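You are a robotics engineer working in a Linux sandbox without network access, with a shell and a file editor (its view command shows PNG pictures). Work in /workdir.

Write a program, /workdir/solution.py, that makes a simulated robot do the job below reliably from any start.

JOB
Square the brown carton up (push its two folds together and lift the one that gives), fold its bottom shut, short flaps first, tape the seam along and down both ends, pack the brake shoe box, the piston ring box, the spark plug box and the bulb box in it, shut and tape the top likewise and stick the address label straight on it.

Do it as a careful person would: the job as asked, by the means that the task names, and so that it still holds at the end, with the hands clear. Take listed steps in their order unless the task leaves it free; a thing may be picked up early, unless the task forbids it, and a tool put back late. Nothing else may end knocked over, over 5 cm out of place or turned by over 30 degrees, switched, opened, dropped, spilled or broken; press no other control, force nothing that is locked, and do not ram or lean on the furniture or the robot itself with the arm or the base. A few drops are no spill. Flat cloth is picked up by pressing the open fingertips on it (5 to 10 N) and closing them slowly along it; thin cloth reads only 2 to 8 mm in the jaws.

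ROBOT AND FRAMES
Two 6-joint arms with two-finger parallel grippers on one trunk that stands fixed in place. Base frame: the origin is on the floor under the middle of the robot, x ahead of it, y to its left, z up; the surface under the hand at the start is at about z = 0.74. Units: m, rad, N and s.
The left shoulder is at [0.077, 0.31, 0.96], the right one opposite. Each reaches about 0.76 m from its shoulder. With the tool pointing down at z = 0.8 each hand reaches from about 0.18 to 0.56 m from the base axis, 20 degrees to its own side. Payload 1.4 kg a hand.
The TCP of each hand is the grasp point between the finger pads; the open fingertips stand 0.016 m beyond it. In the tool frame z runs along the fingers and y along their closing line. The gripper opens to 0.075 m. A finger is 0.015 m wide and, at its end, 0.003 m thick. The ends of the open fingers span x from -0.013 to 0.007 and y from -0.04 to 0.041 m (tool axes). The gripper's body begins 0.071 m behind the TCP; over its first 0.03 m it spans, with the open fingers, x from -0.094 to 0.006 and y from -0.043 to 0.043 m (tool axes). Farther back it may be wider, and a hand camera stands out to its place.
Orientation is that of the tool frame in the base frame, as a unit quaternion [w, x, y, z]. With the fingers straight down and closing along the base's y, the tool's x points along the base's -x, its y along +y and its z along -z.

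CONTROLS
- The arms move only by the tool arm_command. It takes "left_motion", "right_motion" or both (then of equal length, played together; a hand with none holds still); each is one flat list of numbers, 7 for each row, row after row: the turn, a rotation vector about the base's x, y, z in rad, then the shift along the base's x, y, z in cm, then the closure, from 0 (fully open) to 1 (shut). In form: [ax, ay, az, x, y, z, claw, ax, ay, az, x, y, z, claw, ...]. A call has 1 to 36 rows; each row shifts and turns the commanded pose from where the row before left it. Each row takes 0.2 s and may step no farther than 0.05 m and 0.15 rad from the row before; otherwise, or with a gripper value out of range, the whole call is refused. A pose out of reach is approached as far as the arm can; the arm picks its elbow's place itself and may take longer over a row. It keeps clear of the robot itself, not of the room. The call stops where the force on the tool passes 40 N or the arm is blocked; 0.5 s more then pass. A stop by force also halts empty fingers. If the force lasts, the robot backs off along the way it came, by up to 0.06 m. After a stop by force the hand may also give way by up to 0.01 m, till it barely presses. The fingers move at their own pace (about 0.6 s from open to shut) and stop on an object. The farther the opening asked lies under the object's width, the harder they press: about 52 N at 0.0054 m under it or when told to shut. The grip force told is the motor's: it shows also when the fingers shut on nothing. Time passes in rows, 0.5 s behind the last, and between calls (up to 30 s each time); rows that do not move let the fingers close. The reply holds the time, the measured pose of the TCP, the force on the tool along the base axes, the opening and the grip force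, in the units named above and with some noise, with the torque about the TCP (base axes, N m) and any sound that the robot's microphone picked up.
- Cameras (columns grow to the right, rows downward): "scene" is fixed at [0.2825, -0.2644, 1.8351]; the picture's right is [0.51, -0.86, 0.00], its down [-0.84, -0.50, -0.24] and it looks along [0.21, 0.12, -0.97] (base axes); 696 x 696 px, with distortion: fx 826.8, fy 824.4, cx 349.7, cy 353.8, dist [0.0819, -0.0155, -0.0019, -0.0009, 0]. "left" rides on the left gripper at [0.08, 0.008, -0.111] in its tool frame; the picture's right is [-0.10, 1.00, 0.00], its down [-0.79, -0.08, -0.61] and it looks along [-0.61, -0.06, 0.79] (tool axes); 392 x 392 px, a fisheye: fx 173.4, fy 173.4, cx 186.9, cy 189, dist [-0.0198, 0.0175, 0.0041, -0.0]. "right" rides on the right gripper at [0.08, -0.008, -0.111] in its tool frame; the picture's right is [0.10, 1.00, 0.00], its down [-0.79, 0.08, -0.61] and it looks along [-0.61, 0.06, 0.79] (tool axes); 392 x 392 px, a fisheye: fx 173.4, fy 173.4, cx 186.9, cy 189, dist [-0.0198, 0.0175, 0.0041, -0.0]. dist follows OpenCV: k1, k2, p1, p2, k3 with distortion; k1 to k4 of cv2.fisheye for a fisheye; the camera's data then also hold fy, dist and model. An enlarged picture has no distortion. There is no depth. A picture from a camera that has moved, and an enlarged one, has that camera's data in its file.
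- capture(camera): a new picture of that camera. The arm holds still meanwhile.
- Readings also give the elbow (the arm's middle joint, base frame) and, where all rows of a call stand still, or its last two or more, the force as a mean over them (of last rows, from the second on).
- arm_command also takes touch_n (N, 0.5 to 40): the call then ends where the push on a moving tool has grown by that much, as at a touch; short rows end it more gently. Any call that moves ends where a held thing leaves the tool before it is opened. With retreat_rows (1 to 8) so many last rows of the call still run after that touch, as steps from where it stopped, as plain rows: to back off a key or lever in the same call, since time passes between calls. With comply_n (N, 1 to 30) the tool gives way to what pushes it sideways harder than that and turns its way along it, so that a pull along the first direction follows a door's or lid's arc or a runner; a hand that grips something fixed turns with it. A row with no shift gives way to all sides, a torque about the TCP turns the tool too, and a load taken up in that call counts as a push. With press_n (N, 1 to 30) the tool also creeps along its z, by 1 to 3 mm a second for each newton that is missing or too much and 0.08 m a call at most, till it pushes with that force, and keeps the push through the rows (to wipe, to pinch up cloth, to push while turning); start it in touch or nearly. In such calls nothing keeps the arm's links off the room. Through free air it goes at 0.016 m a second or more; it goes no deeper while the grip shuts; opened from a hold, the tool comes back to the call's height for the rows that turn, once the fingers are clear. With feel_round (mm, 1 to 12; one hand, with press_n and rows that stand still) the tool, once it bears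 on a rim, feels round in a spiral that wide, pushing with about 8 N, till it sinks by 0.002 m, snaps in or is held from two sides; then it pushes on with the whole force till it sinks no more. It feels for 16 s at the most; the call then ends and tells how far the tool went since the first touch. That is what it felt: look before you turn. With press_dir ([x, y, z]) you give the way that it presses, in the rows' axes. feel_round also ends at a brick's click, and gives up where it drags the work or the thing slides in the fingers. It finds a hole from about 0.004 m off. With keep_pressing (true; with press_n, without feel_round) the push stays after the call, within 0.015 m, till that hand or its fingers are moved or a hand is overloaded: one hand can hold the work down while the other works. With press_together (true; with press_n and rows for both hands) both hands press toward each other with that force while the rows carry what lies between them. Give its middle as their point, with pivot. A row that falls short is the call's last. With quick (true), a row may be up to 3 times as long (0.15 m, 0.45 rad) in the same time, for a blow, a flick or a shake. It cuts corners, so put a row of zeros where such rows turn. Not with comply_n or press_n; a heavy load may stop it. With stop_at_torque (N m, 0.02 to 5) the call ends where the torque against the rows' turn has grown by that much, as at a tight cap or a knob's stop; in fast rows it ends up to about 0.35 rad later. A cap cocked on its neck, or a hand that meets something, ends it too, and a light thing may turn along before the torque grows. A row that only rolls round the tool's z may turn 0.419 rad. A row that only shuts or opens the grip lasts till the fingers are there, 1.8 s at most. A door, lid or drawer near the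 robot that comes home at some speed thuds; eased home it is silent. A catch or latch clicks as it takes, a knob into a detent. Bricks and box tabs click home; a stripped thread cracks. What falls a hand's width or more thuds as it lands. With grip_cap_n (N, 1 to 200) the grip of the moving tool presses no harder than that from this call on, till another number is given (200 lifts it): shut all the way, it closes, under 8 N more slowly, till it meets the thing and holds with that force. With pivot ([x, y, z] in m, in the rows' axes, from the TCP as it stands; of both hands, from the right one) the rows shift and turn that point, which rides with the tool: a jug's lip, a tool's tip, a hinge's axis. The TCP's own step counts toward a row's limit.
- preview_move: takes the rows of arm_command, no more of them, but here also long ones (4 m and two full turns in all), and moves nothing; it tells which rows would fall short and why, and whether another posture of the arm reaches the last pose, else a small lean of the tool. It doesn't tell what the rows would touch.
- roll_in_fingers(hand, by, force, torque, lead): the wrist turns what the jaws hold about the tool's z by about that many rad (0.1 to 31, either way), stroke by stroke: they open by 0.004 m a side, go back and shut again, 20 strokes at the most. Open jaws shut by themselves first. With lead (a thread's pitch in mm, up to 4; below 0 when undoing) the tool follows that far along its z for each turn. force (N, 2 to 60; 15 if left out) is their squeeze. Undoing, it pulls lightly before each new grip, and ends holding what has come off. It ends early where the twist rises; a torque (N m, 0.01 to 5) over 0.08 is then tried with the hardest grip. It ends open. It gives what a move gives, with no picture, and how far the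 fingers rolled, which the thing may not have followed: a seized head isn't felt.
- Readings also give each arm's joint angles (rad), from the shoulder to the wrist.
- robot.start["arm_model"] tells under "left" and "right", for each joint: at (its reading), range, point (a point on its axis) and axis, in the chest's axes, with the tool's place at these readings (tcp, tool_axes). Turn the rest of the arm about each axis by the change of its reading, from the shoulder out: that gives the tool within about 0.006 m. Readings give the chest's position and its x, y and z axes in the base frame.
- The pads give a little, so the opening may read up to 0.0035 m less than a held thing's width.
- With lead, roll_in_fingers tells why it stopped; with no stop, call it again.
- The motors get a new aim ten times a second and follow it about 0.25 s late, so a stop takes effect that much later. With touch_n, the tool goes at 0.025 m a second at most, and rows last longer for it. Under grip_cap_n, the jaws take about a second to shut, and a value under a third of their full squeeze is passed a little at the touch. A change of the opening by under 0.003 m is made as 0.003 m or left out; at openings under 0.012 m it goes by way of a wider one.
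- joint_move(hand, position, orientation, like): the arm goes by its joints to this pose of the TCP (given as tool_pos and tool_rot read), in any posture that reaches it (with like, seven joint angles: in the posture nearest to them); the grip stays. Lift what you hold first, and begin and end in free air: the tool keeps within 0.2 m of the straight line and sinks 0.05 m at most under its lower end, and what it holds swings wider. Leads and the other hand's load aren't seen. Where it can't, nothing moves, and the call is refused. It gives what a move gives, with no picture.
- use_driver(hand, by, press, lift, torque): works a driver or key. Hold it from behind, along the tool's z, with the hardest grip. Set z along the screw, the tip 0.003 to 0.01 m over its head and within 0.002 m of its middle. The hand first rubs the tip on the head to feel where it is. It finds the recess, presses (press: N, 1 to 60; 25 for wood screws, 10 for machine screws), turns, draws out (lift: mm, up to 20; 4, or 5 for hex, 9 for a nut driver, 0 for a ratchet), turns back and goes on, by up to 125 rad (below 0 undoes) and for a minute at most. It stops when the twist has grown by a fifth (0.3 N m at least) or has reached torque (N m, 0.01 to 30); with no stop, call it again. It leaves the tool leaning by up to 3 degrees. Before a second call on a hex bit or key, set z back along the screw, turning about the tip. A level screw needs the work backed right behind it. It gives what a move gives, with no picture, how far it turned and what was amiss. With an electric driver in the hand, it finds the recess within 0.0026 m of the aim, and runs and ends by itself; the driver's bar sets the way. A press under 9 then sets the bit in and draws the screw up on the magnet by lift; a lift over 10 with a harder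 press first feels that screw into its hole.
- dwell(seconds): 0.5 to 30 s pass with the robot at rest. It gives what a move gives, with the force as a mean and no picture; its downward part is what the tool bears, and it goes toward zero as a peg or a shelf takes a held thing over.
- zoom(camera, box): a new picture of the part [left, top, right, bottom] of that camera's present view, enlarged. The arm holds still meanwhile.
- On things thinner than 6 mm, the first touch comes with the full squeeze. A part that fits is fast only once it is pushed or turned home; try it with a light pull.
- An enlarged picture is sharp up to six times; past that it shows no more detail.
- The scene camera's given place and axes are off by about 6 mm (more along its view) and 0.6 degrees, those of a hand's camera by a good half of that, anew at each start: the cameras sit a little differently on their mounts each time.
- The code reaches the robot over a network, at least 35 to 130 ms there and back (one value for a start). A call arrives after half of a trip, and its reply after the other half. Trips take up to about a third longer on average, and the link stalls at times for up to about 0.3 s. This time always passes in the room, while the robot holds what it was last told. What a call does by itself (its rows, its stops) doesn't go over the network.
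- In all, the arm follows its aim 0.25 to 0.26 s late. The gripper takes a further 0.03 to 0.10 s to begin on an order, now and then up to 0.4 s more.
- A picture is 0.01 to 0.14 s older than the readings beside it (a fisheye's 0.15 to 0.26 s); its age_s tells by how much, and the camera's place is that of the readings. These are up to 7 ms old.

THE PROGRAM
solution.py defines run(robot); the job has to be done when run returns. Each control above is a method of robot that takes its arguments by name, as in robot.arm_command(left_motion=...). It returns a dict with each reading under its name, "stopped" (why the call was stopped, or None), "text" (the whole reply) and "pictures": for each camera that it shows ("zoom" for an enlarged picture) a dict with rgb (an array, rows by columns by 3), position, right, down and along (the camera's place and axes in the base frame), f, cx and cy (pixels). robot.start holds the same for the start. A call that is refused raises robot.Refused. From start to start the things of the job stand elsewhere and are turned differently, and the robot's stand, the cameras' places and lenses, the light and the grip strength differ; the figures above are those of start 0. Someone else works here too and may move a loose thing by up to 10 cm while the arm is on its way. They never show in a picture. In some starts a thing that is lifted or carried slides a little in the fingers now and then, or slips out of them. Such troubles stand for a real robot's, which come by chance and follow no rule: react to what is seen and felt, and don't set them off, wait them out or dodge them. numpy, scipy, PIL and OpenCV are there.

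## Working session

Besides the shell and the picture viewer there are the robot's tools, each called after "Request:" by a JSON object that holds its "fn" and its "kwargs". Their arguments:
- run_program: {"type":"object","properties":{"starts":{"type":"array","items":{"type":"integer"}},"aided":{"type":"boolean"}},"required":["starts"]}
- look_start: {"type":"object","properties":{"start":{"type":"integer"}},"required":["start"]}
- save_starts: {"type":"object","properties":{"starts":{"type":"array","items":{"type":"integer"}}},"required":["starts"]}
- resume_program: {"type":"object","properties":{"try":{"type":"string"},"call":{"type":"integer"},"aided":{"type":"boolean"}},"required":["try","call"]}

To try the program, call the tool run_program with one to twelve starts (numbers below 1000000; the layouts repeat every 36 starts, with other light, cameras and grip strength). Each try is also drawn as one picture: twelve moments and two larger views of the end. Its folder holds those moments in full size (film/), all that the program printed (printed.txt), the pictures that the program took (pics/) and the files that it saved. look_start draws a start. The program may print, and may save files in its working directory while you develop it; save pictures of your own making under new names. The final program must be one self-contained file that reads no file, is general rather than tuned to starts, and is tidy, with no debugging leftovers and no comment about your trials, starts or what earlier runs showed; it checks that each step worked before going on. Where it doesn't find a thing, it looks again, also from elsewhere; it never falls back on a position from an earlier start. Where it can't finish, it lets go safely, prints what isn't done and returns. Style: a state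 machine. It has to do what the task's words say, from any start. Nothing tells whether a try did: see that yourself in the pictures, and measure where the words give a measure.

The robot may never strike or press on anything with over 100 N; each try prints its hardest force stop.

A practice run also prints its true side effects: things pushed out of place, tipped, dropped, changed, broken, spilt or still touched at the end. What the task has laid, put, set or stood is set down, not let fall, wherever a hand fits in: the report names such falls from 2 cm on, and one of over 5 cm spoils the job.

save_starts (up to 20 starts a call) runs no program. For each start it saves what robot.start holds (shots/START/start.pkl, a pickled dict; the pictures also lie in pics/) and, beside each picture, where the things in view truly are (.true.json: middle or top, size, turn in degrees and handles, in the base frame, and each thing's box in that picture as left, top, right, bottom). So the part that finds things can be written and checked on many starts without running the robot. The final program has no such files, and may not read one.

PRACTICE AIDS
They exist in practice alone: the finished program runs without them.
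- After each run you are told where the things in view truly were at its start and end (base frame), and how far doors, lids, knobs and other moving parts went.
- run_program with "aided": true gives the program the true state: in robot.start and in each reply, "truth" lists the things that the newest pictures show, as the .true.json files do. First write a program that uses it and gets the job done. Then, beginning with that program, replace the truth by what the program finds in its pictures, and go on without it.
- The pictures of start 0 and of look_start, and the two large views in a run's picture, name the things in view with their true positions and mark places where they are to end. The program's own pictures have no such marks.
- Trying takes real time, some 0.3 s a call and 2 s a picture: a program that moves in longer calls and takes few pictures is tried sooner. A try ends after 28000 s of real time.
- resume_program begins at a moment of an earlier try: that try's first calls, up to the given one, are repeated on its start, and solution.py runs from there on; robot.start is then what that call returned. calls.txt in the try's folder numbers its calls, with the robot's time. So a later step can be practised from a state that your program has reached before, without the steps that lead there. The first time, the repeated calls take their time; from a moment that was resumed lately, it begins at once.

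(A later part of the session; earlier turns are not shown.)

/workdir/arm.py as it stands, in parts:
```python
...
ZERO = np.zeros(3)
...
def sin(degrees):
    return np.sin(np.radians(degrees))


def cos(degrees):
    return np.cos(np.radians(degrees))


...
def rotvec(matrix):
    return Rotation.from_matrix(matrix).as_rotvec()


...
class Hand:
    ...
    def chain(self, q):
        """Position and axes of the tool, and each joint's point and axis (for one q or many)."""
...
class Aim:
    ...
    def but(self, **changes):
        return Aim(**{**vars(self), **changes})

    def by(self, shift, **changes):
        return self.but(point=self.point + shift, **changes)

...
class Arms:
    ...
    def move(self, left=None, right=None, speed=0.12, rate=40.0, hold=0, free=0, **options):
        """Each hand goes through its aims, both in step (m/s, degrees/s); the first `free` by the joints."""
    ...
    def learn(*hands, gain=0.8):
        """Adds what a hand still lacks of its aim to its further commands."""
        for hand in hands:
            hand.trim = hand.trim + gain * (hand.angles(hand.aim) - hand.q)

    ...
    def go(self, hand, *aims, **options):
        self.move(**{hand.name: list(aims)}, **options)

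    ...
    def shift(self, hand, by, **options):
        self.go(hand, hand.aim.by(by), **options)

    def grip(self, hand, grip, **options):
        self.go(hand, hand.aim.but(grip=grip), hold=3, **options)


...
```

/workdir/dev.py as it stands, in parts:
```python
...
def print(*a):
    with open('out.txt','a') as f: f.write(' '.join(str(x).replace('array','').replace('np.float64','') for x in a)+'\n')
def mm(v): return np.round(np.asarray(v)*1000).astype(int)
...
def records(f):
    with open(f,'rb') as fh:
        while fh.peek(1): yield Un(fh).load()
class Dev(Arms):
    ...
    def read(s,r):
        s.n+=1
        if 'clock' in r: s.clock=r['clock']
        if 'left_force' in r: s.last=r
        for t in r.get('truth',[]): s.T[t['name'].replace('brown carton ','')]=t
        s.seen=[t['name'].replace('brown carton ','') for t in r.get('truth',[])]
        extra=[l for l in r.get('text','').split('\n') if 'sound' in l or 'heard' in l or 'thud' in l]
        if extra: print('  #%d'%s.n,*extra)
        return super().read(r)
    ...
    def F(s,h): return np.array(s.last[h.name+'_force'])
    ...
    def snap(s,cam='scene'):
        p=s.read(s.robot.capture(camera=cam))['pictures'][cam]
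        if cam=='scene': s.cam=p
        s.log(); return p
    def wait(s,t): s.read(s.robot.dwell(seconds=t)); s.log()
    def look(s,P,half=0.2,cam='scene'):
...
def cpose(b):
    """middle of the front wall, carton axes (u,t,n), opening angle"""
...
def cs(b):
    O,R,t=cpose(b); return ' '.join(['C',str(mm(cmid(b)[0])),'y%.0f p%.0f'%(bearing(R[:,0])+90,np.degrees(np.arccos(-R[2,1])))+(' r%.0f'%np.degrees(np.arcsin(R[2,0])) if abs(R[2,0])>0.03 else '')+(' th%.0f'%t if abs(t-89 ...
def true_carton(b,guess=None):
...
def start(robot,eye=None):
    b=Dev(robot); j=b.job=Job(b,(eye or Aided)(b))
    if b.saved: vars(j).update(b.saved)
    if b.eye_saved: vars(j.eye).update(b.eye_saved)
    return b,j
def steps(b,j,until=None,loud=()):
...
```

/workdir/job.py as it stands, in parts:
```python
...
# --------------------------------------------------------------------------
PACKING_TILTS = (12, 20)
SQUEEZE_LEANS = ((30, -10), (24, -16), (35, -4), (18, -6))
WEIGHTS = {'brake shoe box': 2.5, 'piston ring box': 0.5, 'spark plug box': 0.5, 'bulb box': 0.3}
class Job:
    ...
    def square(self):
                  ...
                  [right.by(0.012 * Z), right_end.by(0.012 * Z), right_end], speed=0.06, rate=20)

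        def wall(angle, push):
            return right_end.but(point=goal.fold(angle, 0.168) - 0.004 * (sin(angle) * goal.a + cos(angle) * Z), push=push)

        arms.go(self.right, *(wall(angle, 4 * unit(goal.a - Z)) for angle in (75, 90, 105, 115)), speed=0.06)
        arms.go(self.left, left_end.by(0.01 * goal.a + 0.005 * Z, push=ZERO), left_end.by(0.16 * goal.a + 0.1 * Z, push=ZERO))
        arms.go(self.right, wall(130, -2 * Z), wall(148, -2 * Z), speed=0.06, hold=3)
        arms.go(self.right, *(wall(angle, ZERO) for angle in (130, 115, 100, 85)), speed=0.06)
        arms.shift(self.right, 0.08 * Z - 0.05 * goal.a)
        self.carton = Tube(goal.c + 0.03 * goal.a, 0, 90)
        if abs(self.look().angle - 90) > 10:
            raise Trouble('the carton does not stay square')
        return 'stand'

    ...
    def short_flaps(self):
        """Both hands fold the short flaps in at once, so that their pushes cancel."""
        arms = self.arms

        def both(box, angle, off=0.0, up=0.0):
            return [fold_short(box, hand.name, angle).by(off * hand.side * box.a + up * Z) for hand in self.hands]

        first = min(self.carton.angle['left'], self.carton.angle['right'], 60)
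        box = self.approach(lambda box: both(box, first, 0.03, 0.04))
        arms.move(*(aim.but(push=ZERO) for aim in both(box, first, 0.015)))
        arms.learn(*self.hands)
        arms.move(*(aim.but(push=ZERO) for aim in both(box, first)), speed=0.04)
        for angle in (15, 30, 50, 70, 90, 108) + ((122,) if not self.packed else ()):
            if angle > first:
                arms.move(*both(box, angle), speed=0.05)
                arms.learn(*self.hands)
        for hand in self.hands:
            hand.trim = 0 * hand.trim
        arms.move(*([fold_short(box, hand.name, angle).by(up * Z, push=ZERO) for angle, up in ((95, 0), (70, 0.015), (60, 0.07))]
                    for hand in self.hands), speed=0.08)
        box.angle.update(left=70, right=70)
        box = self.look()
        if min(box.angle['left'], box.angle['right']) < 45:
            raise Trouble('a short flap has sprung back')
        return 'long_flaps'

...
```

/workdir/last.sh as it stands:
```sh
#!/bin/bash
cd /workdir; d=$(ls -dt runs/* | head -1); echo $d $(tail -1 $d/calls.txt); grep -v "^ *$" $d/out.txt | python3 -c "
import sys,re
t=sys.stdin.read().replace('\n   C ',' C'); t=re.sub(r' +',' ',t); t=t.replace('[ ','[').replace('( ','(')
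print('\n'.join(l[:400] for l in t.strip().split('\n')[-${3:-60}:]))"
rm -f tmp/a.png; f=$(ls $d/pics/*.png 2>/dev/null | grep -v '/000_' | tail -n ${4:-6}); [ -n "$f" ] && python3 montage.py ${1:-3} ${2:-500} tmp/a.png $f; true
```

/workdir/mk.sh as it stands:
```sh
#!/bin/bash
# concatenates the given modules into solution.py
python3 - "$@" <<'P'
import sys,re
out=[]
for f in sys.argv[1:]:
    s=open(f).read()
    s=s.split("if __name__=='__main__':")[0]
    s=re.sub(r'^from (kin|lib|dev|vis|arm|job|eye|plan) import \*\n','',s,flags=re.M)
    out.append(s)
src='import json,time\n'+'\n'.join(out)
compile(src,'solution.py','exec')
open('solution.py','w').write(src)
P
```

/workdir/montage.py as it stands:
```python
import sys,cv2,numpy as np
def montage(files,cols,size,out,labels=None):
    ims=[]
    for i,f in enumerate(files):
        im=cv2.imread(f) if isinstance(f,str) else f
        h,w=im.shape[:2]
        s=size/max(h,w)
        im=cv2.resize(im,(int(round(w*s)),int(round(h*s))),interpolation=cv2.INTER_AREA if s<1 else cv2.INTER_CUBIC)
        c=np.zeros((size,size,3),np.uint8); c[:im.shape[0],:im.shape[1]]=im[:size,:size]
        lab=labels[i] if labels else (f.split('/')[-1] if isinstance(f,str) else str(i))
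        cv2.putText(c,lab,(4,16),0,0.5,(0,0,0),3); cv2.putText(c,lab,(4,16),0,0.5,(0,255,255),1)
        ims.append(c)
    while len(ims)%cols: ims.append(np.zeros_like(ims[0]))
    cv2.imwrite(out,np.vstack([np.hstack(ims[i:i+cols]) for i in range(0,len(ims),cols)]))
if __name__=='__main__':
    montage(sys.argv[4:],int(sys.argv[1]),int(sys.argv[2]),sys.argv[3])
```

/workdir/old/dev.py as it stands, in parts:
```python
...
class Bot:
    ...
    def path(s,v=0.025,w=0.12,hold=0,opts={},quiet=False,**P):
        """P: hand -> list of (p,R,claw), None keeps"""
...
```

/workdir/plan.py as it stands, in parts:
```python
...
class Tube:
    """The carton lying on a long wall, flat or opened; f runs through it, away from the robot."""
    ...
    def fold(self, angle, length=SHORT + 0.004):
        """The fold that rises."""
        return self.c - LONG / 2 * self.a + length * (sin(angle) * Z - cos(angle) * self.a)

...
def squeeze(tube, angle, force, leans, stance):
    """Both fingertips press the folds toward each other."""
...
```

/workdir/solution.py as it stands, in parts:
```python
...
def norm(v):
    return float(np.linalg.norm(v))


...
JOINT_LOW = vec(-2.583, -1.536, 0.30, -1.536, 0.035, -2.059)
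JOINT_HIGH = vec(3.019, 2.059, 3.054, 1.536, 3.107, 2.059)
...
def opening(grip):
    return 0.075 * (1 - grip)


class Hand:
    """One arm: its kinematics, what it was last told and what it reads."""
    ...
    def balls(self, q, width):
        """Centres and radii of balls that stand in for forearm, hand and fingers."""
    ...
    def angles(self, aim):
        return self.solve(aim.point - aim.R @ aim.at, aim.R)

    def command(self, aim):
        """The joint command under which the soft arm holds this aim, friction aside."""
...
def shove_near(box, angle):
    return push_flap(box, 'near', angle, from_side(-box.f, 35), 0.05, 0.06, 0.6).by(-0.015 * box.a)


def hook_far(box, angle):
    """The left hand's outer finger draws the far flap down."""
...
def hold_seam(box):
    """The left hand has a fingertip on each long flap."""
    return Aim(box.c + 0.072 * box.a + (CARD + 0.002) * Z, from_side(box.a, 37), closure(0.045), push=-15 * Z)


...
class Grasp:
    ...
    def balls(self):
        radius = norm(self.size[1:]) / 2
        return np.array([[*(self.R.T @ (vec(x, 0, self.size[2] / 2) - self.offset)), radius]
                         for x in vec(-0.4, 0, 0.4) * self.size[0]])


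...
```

```bash
cd /workdir && cat runs/023*/out.txt | cut -c1-200; cat runs/024*/out.txt | cut -c1-200; tail -16 runs/025*/solution.py | cut -c1-300;  cat runs/025*/out.txt | cut -c1-160 | head -20
```

```text
(108.2, 0.75)
#17 | r [ 450 -312  954] e[3 3 1] r[ 1 -1  0] F[-1  0 -2]
[51.3, 50.6, 50.6, 50.6, 50.6, 50.6, 50.5, 50.5, 50.5]
#26 | r [ 440 -396  862] e[-1  1 -2] r[0 1 1] F[ 6 -2  0]
(51.4, 0.742)
#27 | l [456 -48 739] e[ 6 -7 -1] r[ 2 -2  1] F[-5  3 12]
#28 | r [ 442 -322  897] e[-1 23 -6] r[4 1 1] F[ 0  0 -2]
(79.6, 0.743)
#29 | r [ 440 -273  904] e[-5 27 -9] r[5 2 1] F[-2 -1 -2]
(95.9, 0.745)
#30 | r [ 441 -231  902] e[ -7  24 -10] r[5 2 1] F[-5 -2 -2]
(110.1, 0.749)
#31 | r [ 444 -204  894] e[ -5  22 -10] r[4 2 1] F[-5 -2 -1]
(120.1, 0.752)
#32 | r [ 447 -176  882] e[-4 22 -9] r[4 1 1] F[-5 -2  0]
(128.8, 0.745)
#34 | r [ 449 -254  929] e[ 1  4 -1] r[ 2  0 -1] F[-1  1 -3]
[78.3, 65.1, 65.0, 65.0, 64.9, 64.9, 64.9, 64.7, 63.5]
#12 | l [ 441 -163  739] e[ -9 -12  -1] r[ 0 -1 -1] F[-5  7 10] | r [ 441 -444  887] e[-8 39 -5] r[8 2 1] F[ 0 -1  5]
   C [ 446 -301  827] u [-0.01 -1.   -0.  ] t [ 1.   -0.01 -0.  ] th 76.9  
#13 | r [ 441 -323  886] e[-8  4 -8] r[1 3 1] F[ 5 -4  1]
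(119.9, [0.446, -0.282, 0.75])
#14 | l [456  10 826] e[ 5  1 -3] r[1 0 1] F[ 5 -1 -2]
(114.8, [0.446, -0.262, 0.742])
#15 | r [ 445 -294  870] e[-4 -4 -2] r[0 1 0] F[-1 -1  3]
(125.0, [0.446, -0.258, 0.742])
#16 | r [ 448 -270  842] e[ -1 -10   3] r[-2  0  0] F[ 0 -2  4]
(135.0, [0.447, -0.245, 0.742])
#17 | r [ 451 -258  809] e[  2 -20   8] r[-4 -1 -1] F[ 1 -5  8]
(135.0, [0.449, -0.2, 0.742])
#20 | r [ 450 -261  838] e[ 1 -1 -2] r[0 0 0] F[ 0  0 -2]
(119.8, [0.447, -0.188, 0.742])
#21 | r [ 449 -289  869] e[ 0  0 -2] r[0 0 0] F[-1  1 -2]
(102.1, [0.448, -0.188, 0.742])
#22 | r [ 448 -326  892] e[-1  1 -2] r[0 0 0] F[ 0 -1 -4]
(92.9, [0.448, -0.188, 0.742])
#23 | r [ 448 -369  906] e[0 0 0] r[0 0 0] F[-5  2 -2]
(92.1, [0.448, -0.188, 0.742])
#24 | r [ 448 -398  909] e[0 1 1] r[0 0 0] F[-5  3 -1]
(92.1, [0.448, -0.188, 0.742])
#25 | r [ 446 -427  906] e[-2  1  1] r[0 0 0] F[-7  3 -2]
(92.1, [0.448, -0.188, 0.742])
#26 | r [ 447 -455  898] e[0 1 1] r[0 0 0] F[-5  3 -1]
(92.1, [0.448, -0.188, 0.742])
#27 | r [ 452 -509  981] e[ 5 -3  4] r[-1 -2  0] F[-6  3 -3]
[92.1, 92.1, 92.1, 92.1]
   C [ 448 -184  829] u [-0.06 -1.    0.  ] t [ 1.   -0.06  0.  ] th 92.1  
        plans[h]=path(R); print(h.name,'merit %.2f'%s,R[:,2],R[:,0])
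    l,r=plans.values()
    pre=[a.by(-0.04*unit(a.push),push=ZERO) for a in (l[0],r[0])]
    b.move(pre[0].by(0.15*Z-0.03*u),pre[1].by(0.15*Z+0.03*u),free=True); b.move(*pre)
    b.move(l[0].but(push=ZERO),r[0].but(push=ZERO),speed=0.05); cs(b)
    b.move(l[0],r[0]); cs(b)
    for i in (1,3,5,7,8):
        b.move(l[max(i-1,1):i+1],r[max(i-1,1):i+1],speed=0.08,rate=25); cs(b)
    b.move(l[-1].but(push=ZERO),r[-1].but(push=ZERO)); cs(b)
    b.move(*[a.by(-0.05*unit(a.push),push=ZERO) for a in (l[-1],r[-1])]); cs(b)
@guard
def run(b):
    c,Rc=cmid(b); u,t,n=Rc.T
    T=np.column_stack([-Y,-Z,X])@Rc.T
    tumble(b,c,Rc,vec(0.247,0.274,0.177),-0.03*t,rotvec(T),vec(0.45,-0.13,0))
    b.wait(3); cs(b); b.look(vec(0.45,-0.13,0.9),0.3)
left merit 0.90 [ 0.269 -0.924 -0.271] [-0.915 -0.158 -0.372]
right merit -0.37 [ 0.776  0.57  -0.27 ] [-0.289  0.701  0.652]
#29 | l [433  13 978] e[ 4  3 -1] r[0 0 1] F[ 4 -2 -1] | r [ 405 -375  973] e[-1  1 -6] r[-1  1  0] F[ 1 -3  0]
#30 | l [429 -19 830] e[2 0 1] r[0 0 0] F[-2  2  2] | r [ 408 -346  827] e[-1  0 -2] r[0 0 0] F[-2  0  2]
#31 | l [428 -57 832] e[3 3 3] r[0 0 0] F[-4  4  3] | r [ 410 -310  826] e[ 0 -4 -3] r[ 0  0 -1] F[ 0 -4  2]
   C [ 448 -181  829] u [-0.07 -1.   -0.  ] t [ 1.   -0.07  0.  ] th 92.7  
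#32 | l [427 -59 833] e[2 1 4] r[0 0 0] F[-2 11  3] | r [ 409 -308  825] e[-2 -2 -4] r[ 0  1 -1] F[ -1 -12   2]
   C [ 448 -181  829] u [-0.07 -1.   -0.  ] t [ 1.   -0.07  0.  ] th 92.3  
#33 | l [422 -59 847] e[-3  1 -6] r[ 0  1 -1] F[ 3  8 -4] | r [ 412 -307  855] e[ 2 -1  1] r[-1 -1 -1] F[  1 -11  -3]
   C [ 447 -180  847] u [-0.04 -1.    0.07] t [ 1.   -0.05 -0.09] th 91.0  
#34 | l [418 -62 934] e[-10 -20   9] r[-2 -3 -3] F[-1 -1 -3] | r [ 409 -263  940] e[-9 25 12] r[ 5 -1  4] F[ 0 -1 -2]
   C [ 414 -131  826] u [ 0.13 -0.99  0.  ] t [0.99 0.13 0.  ] th 75.4  
#35 | l [428 -43 962] e[ -8 -19   8] r[-1 -2 -2] F[-6  0  0] | r [ 424 -242  970] e[-8 30 13] r[6 0 3] F[-4  2 -2]
   C [ 414 -131  826] u [ 0.13 -0.99  0.  ] t [0.99 0.13 0.  ] th 75.4  
  !limit right [ 0.  0.  0. 13.  0.  0.]
#36 | l [440 -25 937] e[-10 -19   5] r[-1 -2 -2] F[-7  0  0] | r [ 488 -230  932] e[38 23  0] r[  4 -12   1] F[-6  1 -1]
   C [ 414 -131  826] u [ 0.13 -0.99  0.  ] t [0.99 0.13 0.  ] th 75.4  
  !limit right [ 0.  0.  0. 13.  0.  0.]
#37 | l [439 -25 911] e[-11 -18   4] r[-1 -2 -2] F[-4  0  1] | r [ 478 -227  919] e[28 27 12] r[ 5 -9  0] F[ 4 -1  4]
   C [ 414 -130  827] u [ 0.13 -0.99  0.  ] t [0.99 0.13 0.  ] th 76.3  
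```

```bash
cd /workdir && cat > exp.py <<'E'
def run(robot):
    b,j=start(robot); L,R=b.hands; goal=Tube((0.42,-0.2),0,70); right_end=squeeze(goal,60,8,(58,0),(0,6,11))[1]
    def wall(angle, push):
        return right_end.but(point=goal.fold(angle, 0.168) - 0.004 * (sin(angle) * goal.a + cos(angle) * Z), push=push)
    b.go(R, wall(130, -2 * Z), wall(148, -2 * Z), speed=0.06, hold=3); print(cs(b),b.F(R))
    b.wait(10); print(cs(b))
    o=[]
    for a in (130,115,108,100,92,85,78): b.go(R,wall(a,ZERO),speed=0.05); o.append(cpose(b)[2])
    print(o)
    b.wait(10); print(cs(b))
E
./mk.sh arm.py plan.py job.py dev.py exp.py
```

```text
(no output)
```

Request:
{"fn": "resume_program", "kwargs": {"try": "065_start20", "call": 55, "aided": true}}

```text
start 20: the program ran to its end; ended at 143 s after 10 calls; force stops 0; side effects: none; picture: runs/066_start20/film.png
truly, at the start (base frame, m): brown carton middle [0.45, -0.165, 0.742], turned -90.0 degrees; brake shoe box middle [0.313, 0.063, 0.758], turned -77.0 degrees; brown carton inside top [0.405, -0.165, 0.828], turned -90.0 degrees; piston ring box middle [0.407, 0.212, 0.75], turned 168.0 degrees; spark plug box middle [0.509, 0.239, 0.752], turned 155.0 degrees; bulb box middle [0.638, -0.043, 0.759], turned 2.0 degrees; address label middle [0.635, 0.15, 0.815], turned -90.0 degrees; brown carton front bottom flap middle [0.356, -0.165, 0.742], turned to 0.0 degrees (shut 90.0, open 0.0); brown carton left bottom flap middle [0.36, -0.13, 0.749], turned to 0.0 degrees (shut 90.0, open 0.0); brown carton left wall middle [0.45, -0.13, 0.749], turned to 2.0 degrees (shut 90.0, open 0.0); brown carton back bottom flap middle [0.356, -0.335, 0.752], turned to 0.0 degrees (shut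 90.0, open 0.0); brown carton back wall middle [0.45, -0.335, 0.752], turned to 178.0 degrees (shut 90.0, open 0.0); brown carton left top flap middle [0.54, -0.13, 0.749], turned to 0.0 degrees (shut 90.0, open 0.0); brown carton front top flap middle [0.544, -0.165, 0.742], turned to 0.0 degrees (shut 90.0, open 0.0); brown carton back top flap middle [0.544, -0.335, 0.752], turned to 0.0 degrees (shut 90.0, open 0.0); label feeder middle [0.661, 0.15, 0.777], turned -90.0 degrees
truly, at the end (base frame, m): brown carton middle [0.418, -0.15, 0.742], turned -90.0 degrees; brake shoe box middle [0.419, 0.357, 0.758], turned 7.0 degrees; brown carton inside top [0.374, -0.15, 0.828], turned -90.0 degrees; piston ring box middle [0.407, 0.212, 0.75], turned 168.0 degrees; spark plug box middle [0.509, 0.239, 0.752], turned 155.0 degrees; bulb box middle [0.328, 0.152, 0.759], turned -32.0 degrees; address label middle [0.635, 0.15, 0.815], turned -90.0 degrees; brown carton left wall middle [0.419, -0.024, 0.828], turned to 93.1 degrees (shut 90.0, open 0.0); brown carton right wall middle [0.418, -0.267, 0.829], turned to 93.1 degrees (shut 90.0, open 0.0); brown carton left bottom flap middle [0.329, -0.023, 0.828], turned to -0.0 degrees (shut 90.0, open 0.0); brown carton left top flap middle [0.509, -0.025, 0.829], turned to 1.0 degrees (shut 90.0, open 0.0); brown carton right bottom flap middle [0.328, -0.267, 0.828], turned to 0.0 degrees (shut 90.0, open 0.0); brown carton right top flap middle [0.508, -0.268, 0.828], turned to 0.0 degrees (shut 90.0, open 0.0); brown carton back wall middle [0.418, -0.141, 0.915], turned to 86.9 degrees (shut 90.0, open 0.0); brown carton back bottom flap middle [0.325, -0.14, 0.915], turned to 0.0 degrees (shut 90.0, open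 0.0); brown carton back top flap middle [0.512, -0.141, 0.915], turned to 0.0 degrees (shut 90.0, open 0.0)
truly, parts that move: brown carton front bottom flap turns from 90 (shut) to 0 (open) degrees: 0 at the start, 0 to 0.1 on the way, 0.1 at the end; brown carton left bottom flap turns from 90 (shut) to 0 (open) degrees: 0 at the start, 0 to 0 on the way, -0 at the end; brown carton left wall turns from 90 (shut) to 0 (open) degrees: 2 at the start, 2 to 135 on the way, 93.1 at the end; brown carton back bottom flap turns from 90 (shut) to 0 (open) degrees: 0 at the start, 0 to 0 on the way, 0 at the end; brown carton back wall turns from 90 (shut) to 0 (open) degrees: 178 at the start, 45 to 178 on the way, 86.9 at the end; brown carton left top flap turns from 90 (shut) to 0 (open) degrees: 0 at the start, 0 to 1 on the way, 1 at the end; brown carton front top flap turns from 90 (shut) to 0 (open) degrees: 0 at the start, 0 to 0.2 on the way, 0.2 at the end; brown carton back top flap turns from 90 (shut) to 0 (open) degrees: 0 at the start, 0 to 0 on the way, 0 at the end
```

```bash
cd /workdir && ./last.sh 3 400
```

```text
runs/066_start20 65 143.1 s dwell
resumed 065_start20 55 square dt 0.00 d 0.001
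C [419 -92 804] y-0 p90 th135 [-0.4 -1. 5.6]
C [419 -92 804] y-0 p90 th135 
[116.3, 99.7, 94.0, 93.1, 93.1, 93.1, 93.1]
C [418 -145 828] y-0 p90 th93
```

```bash
cd /workdir && python3 - <<'E'
s=open('arm.py').read()
s=s.replace("""    def grip(self, hand, grip, **options):""","""    def wait(self, seconds):
        self.read(self.robot.dwell(seconds=seconds))

    def grip(self, hand, grip, **options):""")
open('arm.py','w').write(s)
s=open('job.py').read()
s=s.replace("""wall(148, -2 * Z), speed=0.06, hold=3)
""","""wall(148, -2 * Z), speed=0.06)
        arms.wait(CREASE_SETS)
""")
s=s.replace("(wall(angle, ZERO) for angle in (130, 115, 100, 85)), speed=0.06)","(wall(angle, ZERO) for angle in (130, 115, 100, 85)), speed=0.05)")
s=s.replace("""                arms.learn(*self.hands)
        for hand in self.hands:
            hand.trim = 0 * hand.trim
        arms.move(*([fold_short""","""                arms.learn(*self.hands)
        arms.wait(CREASE_SETS)
        for hand in self.hands:
            hand.trim = 0 * hand.trim
        arms.move(*([fold_short""")
s=s.replace("PACKING_TILTS = (12, 20)\n","CREASE_SETS = 8               # seconds for which a crease is held bent\nPACKING_TILTS = (12, 20)\n")
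open('job.py','w').write(s)
E
cat > exp.py <<'E'
def run(robot):
    b,j=start(robot); b.shift(b.right,0.08*Z-0.05*Y); j.carton=true_carton(b); j.state='square'; steps(b,j,until='tape',loud=('stand','short_flaps','long_flaps'))
E
./mk.sh arm.py plan.py job.py dev.py exp.py
```

```text
(no output)
```

Request:
{"fn": "resume_program", "kwargs": {"try": "066_start20", "call": 64, "aided": true}}

```text
start 20: the program ran to its end; ended at 260 s after 47 calls; force stops 0; side effects: spares carton back bottom is still touched; spares carton front bottom is still touched; picture: runs/067_start20/film.png
truly, at the start (base frame, m): brown carton middle [0.45, -0.165, 0.742], turned -90.0 degrees; brake shoe box middle [0.313, 0.063, 0.758], turned -77.0 degrees; brown carton inside top [0.405, -0.165, 0.828], turned -90.0 degrees; piston ring box middle [0.407, 0.212, 0.75], turned 168.0 degrees; spark plug box middle [0.509, 0.239, 0.752], turned 155.0 degrees; bulb box middle [0.638, -0.043, 0.759], turned 2.0 degrees; address label middle [0.635, 0.15, 0.815], turned -90.0 degrees; brown carton front bottom flap middle [0.356, -0.165, 0.742], turned to 0.0 degrees (shut 90.0, open 0.0); brown carton left bottom flap middle [0.36, -0.13, 0.749], turned to 0.0 degrees (shut 90.0, open 0.0); brown carton left wall middle [0.45, -0.13, 0.749], turned to 2.0 degrees (shut 90.0, open 0.0); brown carton back bottom flap middle [0.356, -0.335, 0.752], turned to 0.0 degrees (shut 90.0, open 0.0); brown carton back wall middle [0.45, -0.335, 0.752], turned to 178.0 degrees (shut 90.0, open 0.0); brown carton left top flap middle [0.54, -0.13, 0.749], turned to 0.0 degrees (shut 90.0, open 0.0); brown carton front top flap middle [0.544, -0.165, 0.742],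 turned to 0.0 degrees (shut 90.0, open 0.0); brown carton back top flap middle [0.544, -0.335, 0.752], turned to 0.0 degrees (shut 90.0, open 0.0); label feeder middle [0.661, 0.15, 0.777], turned -90.0 degrees
truly, at the end (base frame, m): brown carton middle [0.287, -0.131, 0.876], turned -80.0 degrees; brake shoe box middle [0.419, 0.357, 0.758], turned 7.0 degrees; brown carton inside top [0.373, -0.116, 0.921], turned -80.0 degrees; piston ring box middle [0.407, 0.212, 0.75], turned 168.0 degrees; spark plug box middle [0.509, 0.239, 0.752], turned 155.0 degrees; bulb box middle [0.328, 0.152, 0.759], turned -32.0 degrees; address label middle [0.635, 0.15, 0.815], turned -90.0 degrees; brown carton front bottom flap middle [0.33, -0.124, 0.927], turned to 90.3 degrees (shut 90.0, open 0.0); brown carton right bottom flap middle [0.388, -0.196, 0.923], turned to 90.0 degrees (shut 90.0, open 0.0); brown carton back bottom flap middle [0.454, -0.108, 0.97], turned to 6.4 degrees (shut 90.0, open 0.0); brown carton left bottom flap middle [0.358, -0.042, 0.923], turned to 90.0 degrees (shut 90.0, open 0.0); brown carton right wall middle [0.395, -0.239, 0.876], turned to 87.7 degrees (shut 90.0, open 0.0); brown carton left wall middle [0.352, 0.001, 0.876], turned to 87.7 degrees (shut 90.0, open 0.0); brown carton back wall middle [0.459, -0.107, 0.876], turned to 92.3 degrees (shut 90.0, open 0.0); brown carton front top flap middle [0.289, -0.131, 0.783], turned to 2.9 degrees (shut 90.0, open 0.0); brown carton right top flap middle [0.394, -0.239, 0.786], turned to 0.0 degrees (shut 90.0, open 0.0)
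truly, parts that move: brown carton front bottom flap turns from 90 (shut) to 0 (open) degrees: 0 at the start, -4.1 to 90.3 on the way, 90.3 at the end; brown carton left bottom flap turns from 90 (shut) to 0 (open) degrees: 0 at the start, 0 to 128.6 on the way, 90 at the end; brown carton left wall turns from 90 (shut) to 0 (open) degrees: 2 at the start, 2 to 135 on the way, 87.7 at the end; brown carton back bottom flap turns from 90 (shut) to 0 (open) degrees: 0 at the start, -5.2 to 10.3 on the way, 6.4 at the end; brown carton back wall turns from 90 (shut) to 0 (open) degrees: 178 at the start, 45 to 178 on the way, 92.3 at the end; brown carton left top flap turns from 90 (shut) to 0 (open) degrees: 0 at the start, 0 to 1 on the way, 0.9 at the end; brown carton front top flap turns from 90 (shut) to 0 (open) degrees: 0 at the start, 0 to 3.9 on the way, 2.9 at the end; brown carton back top flap turns from 90 (shut) to 0 (open) degrees: 0 at the start, 0 to 1.5 on the way, 0.1 at the end
solution.py:1368: RuntimeWarning: invalid value encountered in arccos
  O,R,t=cpose(b); return ' '.join(['C',str(mm(cmid(b)[0])),'y%.0f p%.0f'%(bearing(R[:,0])+90,np.degrees(np.arccos(-R[2,1])))+(' r%.0f'%np.degrees(np.arcsin(R[2,0])) if abs(R[2,0])>0.03 else '')+(' th%.0f'%t if abs(t-89)>3 else ''),' '.join('%s=%d%s'%(''.join(w[0] for w in n.split()[:2]),t['now'],'' if n in b.seen else '?') for n,t in sorted(b.T.items()) if 'flap' in n and abs(t['now'])>2.5 and not (b.job.strokes>0 and 'bottom' in n and t['now']>87))])
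```

```bash
cd /workdir && ./last.sh 3 400
```

```text
runs/067_start20 111 260.1 s arm_command
resumed 066_start20 64 square dt 0.00 d 0.001
== square #65 t134
 #68 C [418 -145 828] y-0 p90 th93 d [0 0] 0
== stand #68 t140
#70 l[254 -150 923] e[2 -1 7] F[0 -1 3] w40.3 C [404 -153 841] y-0 p99 bb=3 fb=4
#72 l[299 -148 916] e[1 1 0] F[-1 4 2] w40.6 C [422 -154 829] y-0 p90 
#73 l[299 -151 921] e[2 -2 6] F[-2 3 3] w2.8 C [422 -156 831] y-1 p89 bb=-5
#74 l[455 -89 1003] e[-4 1 7] F[-7 4 -1] w2.8 C [385 -118 877] y12 p0 th92 bb=10
#75 l[459 -88 998] e[-1 2 1] F[-7 5 -3] w29.8 C [376 -119 876] y12 p0 th93 
#76 l[450 -62 1057] e[4 -2 3] F[-1 1 -2] w29.8 C [376 -119 876] y12 p0 th93 
#77 l[221 501 1002] e[1 1 2] F[1 0 3] w29.8 C [376 -119 876] y12 p0 th93 
 #78 C [376 -119 876] y12 p0 th93 d [-9 -9] -3
== short_flaps #78 t169
#79 l[345 34 1023] e[1 0 -4] F[-4 1 -2] w59.8 C [377 -119 876] y12 p0 th93 
#80 r[409 -275 1024] e[0 -2 -3] F[-4 3 -3] C [377 -119 876] y12 p0 th93 
#82 l[343 22 980] e[-3 3 -7] F[1 1 2] w59.8 r[400 -257 986] e[-6 1 -2] F[3 -3 1] C [377 -119 876] y12 p0 th93 
#83 l[351 4 989] e[2 0 2] F[-3 4 -2] w59.8 r[407 -245 991] e[4 -2 3] F[3 -3 1] C [377 -123 876] y12 p0 
#84 l[357 -15 991] e[4 -3 4] F[-3 7 -1] w59.8 r[404 -227 990] e[4 -1 3] F[5 -5 2] C [378 -121 876] y12 p0 lb=15 rb=12
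#85 l[356 -29 982] e[0 -1 0] F[-4 6 -1] w59.8 r[396 -211 981] e[0 0 -1] F[4 -6 3] C [377 -121 876] y12 p0 lb=27 rb=27
#86 l[360 -47 969] e[-1 -1 0] F[-3 5 1] w59.8 r[392 -194 968] e[0 -2 -2] F[1 -4 5] C [377 -121 876] y12 p0 lb=46 rb=46
#87 l[362 -59 949] e[-1 -1 -3] F[-2 4 2] w59.8 r[390 -181 945] e[0 -1 -6] F[-3 -2 2] C [377 -121 876] y12 p0 lb=68 rb=72
#88 l[363 -63 927] e[-1 1 -3] F[-2 2 2] w59.8 r[389 -178 928] e[0 -4 -2] F[-3 -2 1] C [376 -121 876] y12 pnan lb=89 rb=86
#89 l[359 -54 905] e[-5 10 -5] F[-3 2 2] w59.8 r[388 -179 909] e[0 -4 -1] F[0 0 5] C [376 -121 876] y12 p0 lb=112 rb=103
#90 l[360 -48 891] e[-3 10 -4] F[-2 2 1] w59.8 r[388 -185 894] e[-1 -4 -1] F[-1 0 6] C [376 -121 876] y12 p0 lb=127 rb=117
#92 l[365 -54 1029] e[2 -1 -2] F[-1 0 -3] w59.8 r[393 -187 1030] e[2 -2 -1] F[-2 2 -3] C [376 -121 876] y12 p0 lb=77 rb=71
#93 l[221 500 1003] e[1 0 3] F[1 1 2] w59.8 C [376 -121 876] y12 p0 lb=77 rb=71
#94 r[219 -499 1003] e[-1 1 3] F[2 -2 3] C [376 -121 876] y12 p0 lb=77? rb=71
 #95 C [376 -121 876] y12 p0 lb=77? rb=71 d [0 -2] 0
== long_flaps #95 t215
#96 l[261 13 1001] e[2 2 -3] F[0 1 2] w39.7 C [376 -121 876] y12 p0 lb=77 rb=71
#97 r[403 -103 992] e[-5 -1 -3] F[-4 -1 -2] C [377 -121 876] y12 p0 lb=77 rb=71
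#99 l[270 -38 971] e[-1 4 -7] F[-2 4 -1] w39.7 C [376 -121 876] y12 p0 lb=77 rb=71
#100 l[273 -40 975] e[2 1 -3] F[-3 5 0] w2.5 C [378 -125 879] y10 p2 fb=-2 lb=77 rb=71
#101 r[405 -98 926] e[-3 4 1] F[1 1 4] C [376 -126 877] y10 p0 fb=-4 lb=86 rb=91
#102 l[318 -34 960] e[7 -1 2] F[-2 0 5] w2.8 C [376 -125 878] y10 p1 fb=48 lb=88 rb=93
#103 r[408 -96 1005] e[0 6 1] F[-1 1 -2] C [375 -125 878] y10 p1 fb=48 lb=88 rb=85
#104 l[323 -31 948] e[6 0 3] F[2 0 6] w2.5 C [370 -124 881] y9 p2 r2 fb=65 ft=3 lb=89 rb=87
#105 r[347 -142 999] e[-3 0 7] F[2 0 2] w49.9 C [370 -124 881] y9 p2 r2 fb=66 ft=3 lb=89 rb=87
#106 r[348 -147 949] e[-2 -5 -3] F[-2 -1 11] w49.9 C [374 -121 878] y10 p1 fb=68 lb=89 rb=87
#107 l[321 -29 945] e[3 2 -3] F[-1 -1 -3] w15.5 C [377 -119 876] y10 p0 fb=67 lb=89 rb=87
#108 l[343 35 952] e[9 -1 -6] F[-2 -1 0] w15.5 C [377 -119 876] y10 p0 fb=67 lb=89 rb=87
#109 r[348 -150 922] e[-7 -9 -12] F[1 0 18] w49.9 C [373 -119 876] y10 p0 fb=90 ft=3 lb=90 rb=90
#110 l[472 -24 981] e[-11 7 -9] F[2 -1 0] w73.8 C [373 -119 876] y10 p0 fb=90 ft=2 lb=90 rb=90
#111 l[416 -49 974] e[0 0 0] F[7 -3 1] w60.1 C [373 -119 876] y10 p0 bb=6 fb=90 ft=2 lb=90 rb=90
#111 TROUBLE a move was cut short: left hand out of reach, approached as far as the arm can ['long_flaps', 'go', 'move']
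```

```bash
cd /workdir && tail -3 runs/067*/calls.txt | cut -c1-600; python3 - <<'E'
import sys; sys.path.insert(0,'.')
from dev import *
import builtins
recs=list(records('runs/067_start20/looks.pkl'))
ims=[cv2.imdecode(r['pic']['rgb'],1)[...,::-1] for r in recs if r['n'] in (71,98)]
builtins.print([r['n'] for r in recs],[i.shape for i in ims])
cv2.imwrite('tmp/a.png',np.hstack(ims))
E
grep -n "def long_flaps" -A45 old/job_exp.py | grep -n -i "hook" | cut -c1-250; grep -n "def hook" -A10 old/job_exp.py | cut -c1-250
```

```text
109 251.8 s arm_command
110 258.5 s arm_command
111 260.1 s arm_command
[68, 71, 78, 81, 95, 98] [(696, 696, 3), (696, 696, 3)]
108:def hook(B,al,lam,tilt,side,w=0.04,r=0.066,k=0.6):
109-    z=unit(-Z-np.tan(np.radians(lam))*B.a+np.tan(np.radians(tilt))*B.f); y=unit(B.f-z*(z@B.f)); x=np.cross(y,z)
110-    s=1 if x@B.a>0 else -1
111-    return Aim(B.on('far',al,r,0.001,side),np.column_stack([s*x,s*y,z]),closure(w),at=vec(-0.002,s*w/2,0.016),push=-k*moment('far',al)/r*B.axes('far',al)[1])
112-def shove(B,al,lam,side,w=0.05,r=0.066,k=0.6):
113-    return Aim(B.on('near',al,r,0.003,side),ori(-B.f,lam),closure(w),push=-k*moment('near',al)/r*B.axes('near',al)[1])
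114-
115-def pinch(B,al,lam=68,r=0.05,side=0.1,k='near'):
116-    d,n=B.axes(k,al)
117-    R=frame(-cos(lam)*d-sin(lam)*B.a,-d)
118-    return Aim(B.on(k,al,r,-CARD/2)+side*B.a,R,SHUT,at=ZERO)
```

View /workdir/tmp/a.png

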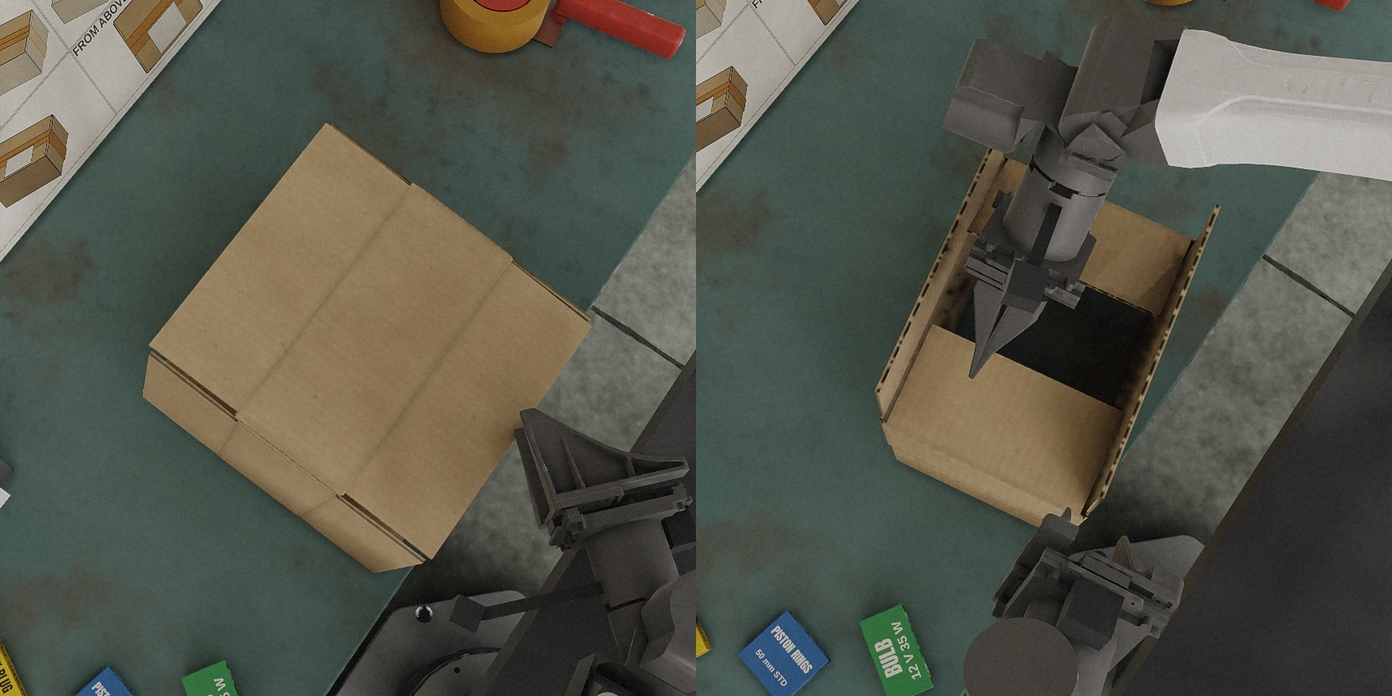

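```bash
cd /workdir && python3 - <<'E'
import sys; sys.path.insert(0,'.')
from dev import *
from builtins import print
recs=list(records('runs/067_start20/log2.pkl'))
e=[r for r in recs if r['n']==110][-1]; box=e['job']['carton']
L,R=Hand('left'),Hand('right'); L.other,R.other=R,L; L.q,R.q=e['q']; L.width=.075;R.width=.05
print(np.degrees(L.q),np.degrees(R.q),np.degrees(JOINT_LOW),np.degrees(JOINT_HIGH))
for a in (0,15,30,45,60,75):
    aim=hook_far(box,a); q=L.command(aim); c,r=L.balls(q,opening(aim.grip)); c2,r2=R.balls(R.command(shove_near(box,90).but(push=-18*Z)),R.width)
    print(a,np.degrees(L.angles(aim)),np.degrees(q),mm((np.linalg.norm(c[:,None]-c2,axis=-1)-r[:,None]-r2).min()))
aim=hold_seam(box); q=L.command(aim); c,r=L.balls(q,opening(aim.grip)); print(np.degrees(q),mm((np.linalg.norm(c[:,None]-c2,axis=-1)-r[:,None]-r2).min()))
print(np.degrees(e['h'][0][2]))
E
grep -n "hook(" runs/05[0-7]*/solution.py runs/04*/solution.py | tail -4 | cut -c1-400
```

```text
[ 39.037  24.643  78.175  40.705  76.2   -29.334] [ 31.992  -7.752 125.197  32.    101.585  16.138] [-147.995  -88.006   17.189  -88.006    2.005 -117.972] [172.976 117.972 174.981  88.006 178.018 117.972]
0 [ 42.704  20.021  84.42   35.49   78.686 -26.604] [ 43.594  19.812  84.516  37.605  76.122 -25.897] 42
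15 [ 42.653  19.577  84.289  37.235  76.404 -26.895] [ 43.887  19.743  84.81   41.163  72.74  -25.75 ] 42
30 [ 42.543  19.4    84.93   37.968  74.115 -27.283] [ 43.986  20.14   85.993  43.751  69.909 -25.828] 44
45 [ 43.155  18.698  87.454  37.181  72.281 -27.116] [ 44.607  20.145  89.101  44.49   68.227 -25.47 ] 49
60 [ 43.458  18.544  90.039  35.858  70.265 -27.24 ] [ 44.678  20.736  92.218  44.114  67.288 -25.621] 47
75 [ 43.679  18.698  92.952  33.527  68.933 -27.327] [ 44.411  21.574  95.516  41.946  67.893 -25.969] 45
[ 44.164  24.182  97.381  43.301  73.652 -27.876] 53
[ 0. -0. -0. -0. -0. -0.]
runs/046_start20/solution.py:659:def hook(B,al,lam,tilt,side,w=0.04,r=0.066,k=0.6):
runs/047_start20/solution.py:659:def hook(B,al,lam,tilt,side,w=0.04,r=0.066,k=0.6):
runs/048_start20/solution.py:659:def hook(B,al,lam,tilt,side,w=0.04,r=0.066,k=0.6):
runs/049_start20/solution.py:659:def hook(B,al,lam,tilt,side,w=0.04,r=0.066,k=0.6):
```

```bash
cd /workdir && python3 - <<'E'
s=open('dev.py').read()
s=s.replace("if 'sound' in l or 'heard' in l or 'thud' in l]","if 'sound' in l or 'heard' in l or 'thud' in l or 'out of reach' in l]")
open('dev.py','w').write(s)
E
cat > exp.py <<'E'
def run(robot):
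    b,j=start(robot); box=j.carton; L,R=b.hands
    def pv(aim):
        p,Rm=L.chain(L.command(aim))[:2]
        r=robot.preview_move(left_motion=[float(x) for x in (*rotvec(Rm@L.sent[1].T),*(100*(p-L.sent[0])),0.)])
        return r['text'][:300]
    for a in (0,15,30,45,60,75): print(a,pv(hook_far(box,a)))
    print(pv(hold_seam(box)))
    for s in (0.01,0.02,0.03): print(s,pv(hook_far(box,15).by(s*box.a)))
    b.look(box.c,0.3); b.snap('left'); b.snap('right')
E
./mk.sh arm.py plan.py job.py dev.py exp.py
```

```text
(no output)
```

Request:
{"fn": "resume_program", "kwargs": {"try": "067_start20", "call": 110, "aided": true}}

```text
start 20: the program ran to its end; ended at 260 s after 13 calls; force stops 0; side effects: spares carton front bottom is still touched; picture: runs/068_start20/film.png
truly, at the start (base frame, m): brown carton middle [0.45, -0.165, 0.742], turned -90.0 degrees; brake shoe box middle [0.313, 0.063, 0.758], turned -77.0 degrees; brown carton inside top [0.405, -0.165, 0.828], turned -90.0 degrees; piston ring box middle [0.407, 0.212, 0.75], turned 168.0 degrees; spark plug box middle [0.509, 0.239, 0.752], turned 155.0 degrees; bulb box middle [0.638, -0.043, 0.759], turned 2.0 degrees; address label middle [0.635, 0.15, 0.815], turned -90.0 degrees; brown carton front bottom flap middle [0.356, -0.165, 0.742], turned to 0.0 degrees (shut 90.0, open 0.0); brown carton left bottom flap middle [0.36, -0.13, 0.749], turned to 0.0 degrees (shut 90.0, open 0.0); brown carton left wall middle [0.45, -0.13, 0.749], turned to 2.0 degrees (shut 90.0, open 0.0); brown carton back bottom flap middle [0.356, -0.335, 0.752], turned to 0.0 degrees (shut 90.0, open 0.0); brown carton back wall middle [0.45, -0.335, 0.752], turned to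 178.0 degrees (shut 90.0, open 0.0); brown carton left top flap middle [0.54, -0.13, 0.749], turned to 0.0 degrees (shut 90.0, open 0.0); brown carton front top flap middle [0.544, -0.165, 0.742], turned to 0.0 degrees (shut 90.0, open 0.0); brown carton back top flap middle [0.544, -0.335, 0.752], turned to 0.0 degrees (shut 90.0, open 0.0); label feeder middle [0.661, 0.15, 0.777], turned -90.0 degrees
truly, at the end (base frame, m): brown carton middle [0.287, -0.131, 0.876], turned -80.0 degrees; brake shoe box middle [0.419, 0.357, 0.758], turned 7.0 degrees; brown carton inside top [0.373, -0.116, 0.921], turned -80.0 degrees; piston ring box middle [0.407, 0.212, 0.75], turned 168.0 degrees; spark plug box middle [0.509, 0.239, 0.752], turned 155.0 degrees; bulb box middle [0.328, 0.152, 0.759], turned -32.0 degrees; address label middle [0.635, 0.15, 0.815], turned -90.0 degrees; brown carton front bottom flap middle [0.33, -0.124, 0.927], turned to 90.3 degrees (shut 90.0, open 0.0); brown carton right bottom flap middle [0.388, -0.196, 0.923], turned to 90.0 degrees (shut 90.0, open 0.0); brown carton back bottom flap middle [0.46, -0.107, 0.97], turned to -1.2 degrees (shut 90.0, open 0.0); brown carton left bottom flap middle [0.358, -0.042, 0.923], turned to 90.0 degrees (shut 90.0, open 0.0); brown carton right wall middle [0.395, -0.239, 0.876], turned to 87.7 degrees (shut 90.0, open 0.0); brown carton back wall middle [0.459, -0.107, 0.876], turned to 92.3 degrees (shut 90.0, open 0.0); brown carton left wall middle [0.352, 0.001, 0.876], turned to 87.7 degrees (shut 90.0, open 0.0); brown carton front top flap middle [0.289, -0.131, 0.783], turned to 2.9 degrees (shut 90.0, open 0.0); brown carton right top flap middle [0.394, -0.239, 0.786], turned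 to 0.0 degrees (shut 90.0, open 0.0)
truly, parts that move: brown carton front bottom flap turns from 90 (shut) to 0 (open) degrees: 0 at the start, -4.1 to 90.3 on the way, 90.3 at the end; brown carton left bottom flap turns from 90 (shut) to 0 (open) degrees: 0 at the start, 0 to 128.6 on the way, 90 at the end; brown carton left wall turns from 90 (shut) to 0 (open) degrees: 2 at the start, 2 to 93.1 on the way, 87.7 at the end; brown carton back bottom flap turns from 90 (shut) to 0 (open) degrees: 0 at the start, -5.2 to 10.3 on the way, -1.2 at the end; brown carton back wall turns from 90 (shut) to 0 (open) degrees: 178 at the start, 86.9 to 178 on the way, 92.3 at the end; brown carton left top flap turns from 90 (shut) to 0 (open) degrees: 0 at the start, 0 to 1 on the way, 0.9 at the end; brown carton front top flap turns from 90 (shut) to 0 (open) degrees: 0 at the start, 0 to 3.9 on the way, 2.9 at the end; brown carton back top flap turns from 90 (shut) to 0 (open) degrees: 0 at the start, 0 to 1.5 on the way, 0.1 at the end
```

```bash
cd /workdir && ./last.sh 3 500
```

```text
runs/068_start20 123 259.8 s capture
resumed 067_start20 110 long_flaps dt 0.00 d 0.002
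0 left hand would fall short: row 1 (row 1: the arm would meet the other arm; short by 0.008 m and 0.017 rad; no clear posture reaches the last pose from here; it does with the tool turned by [-0.052, 0.192, -0.175] rad about the base axes)
15 left hand would fall short: row 1 (row 1: the arm would meet the other arm; short by 0.023 m and 0.052 rad; no clear posture reaches the last pose from here; it does with the tool turned by [-0.052, 0.192, -0.157] rad about the base axes)
30 left hand would fall short: row 1 (row 1: the arm would meet the other arm; short by 0.038 m and 0.105 rad; another posture of the arm reaches the last pose)
45 left hand would fall short: row 1 (row 1: the arm would meet the other arm; short by 0.058 m and 0.175 rad; another posture of the arm reaches the last pose)
60 every row is in reach
75 every row is in reach
every row is in reach
0.01 every row is in reach
0.02 every row is in reach
0.03 every row is in reach
```

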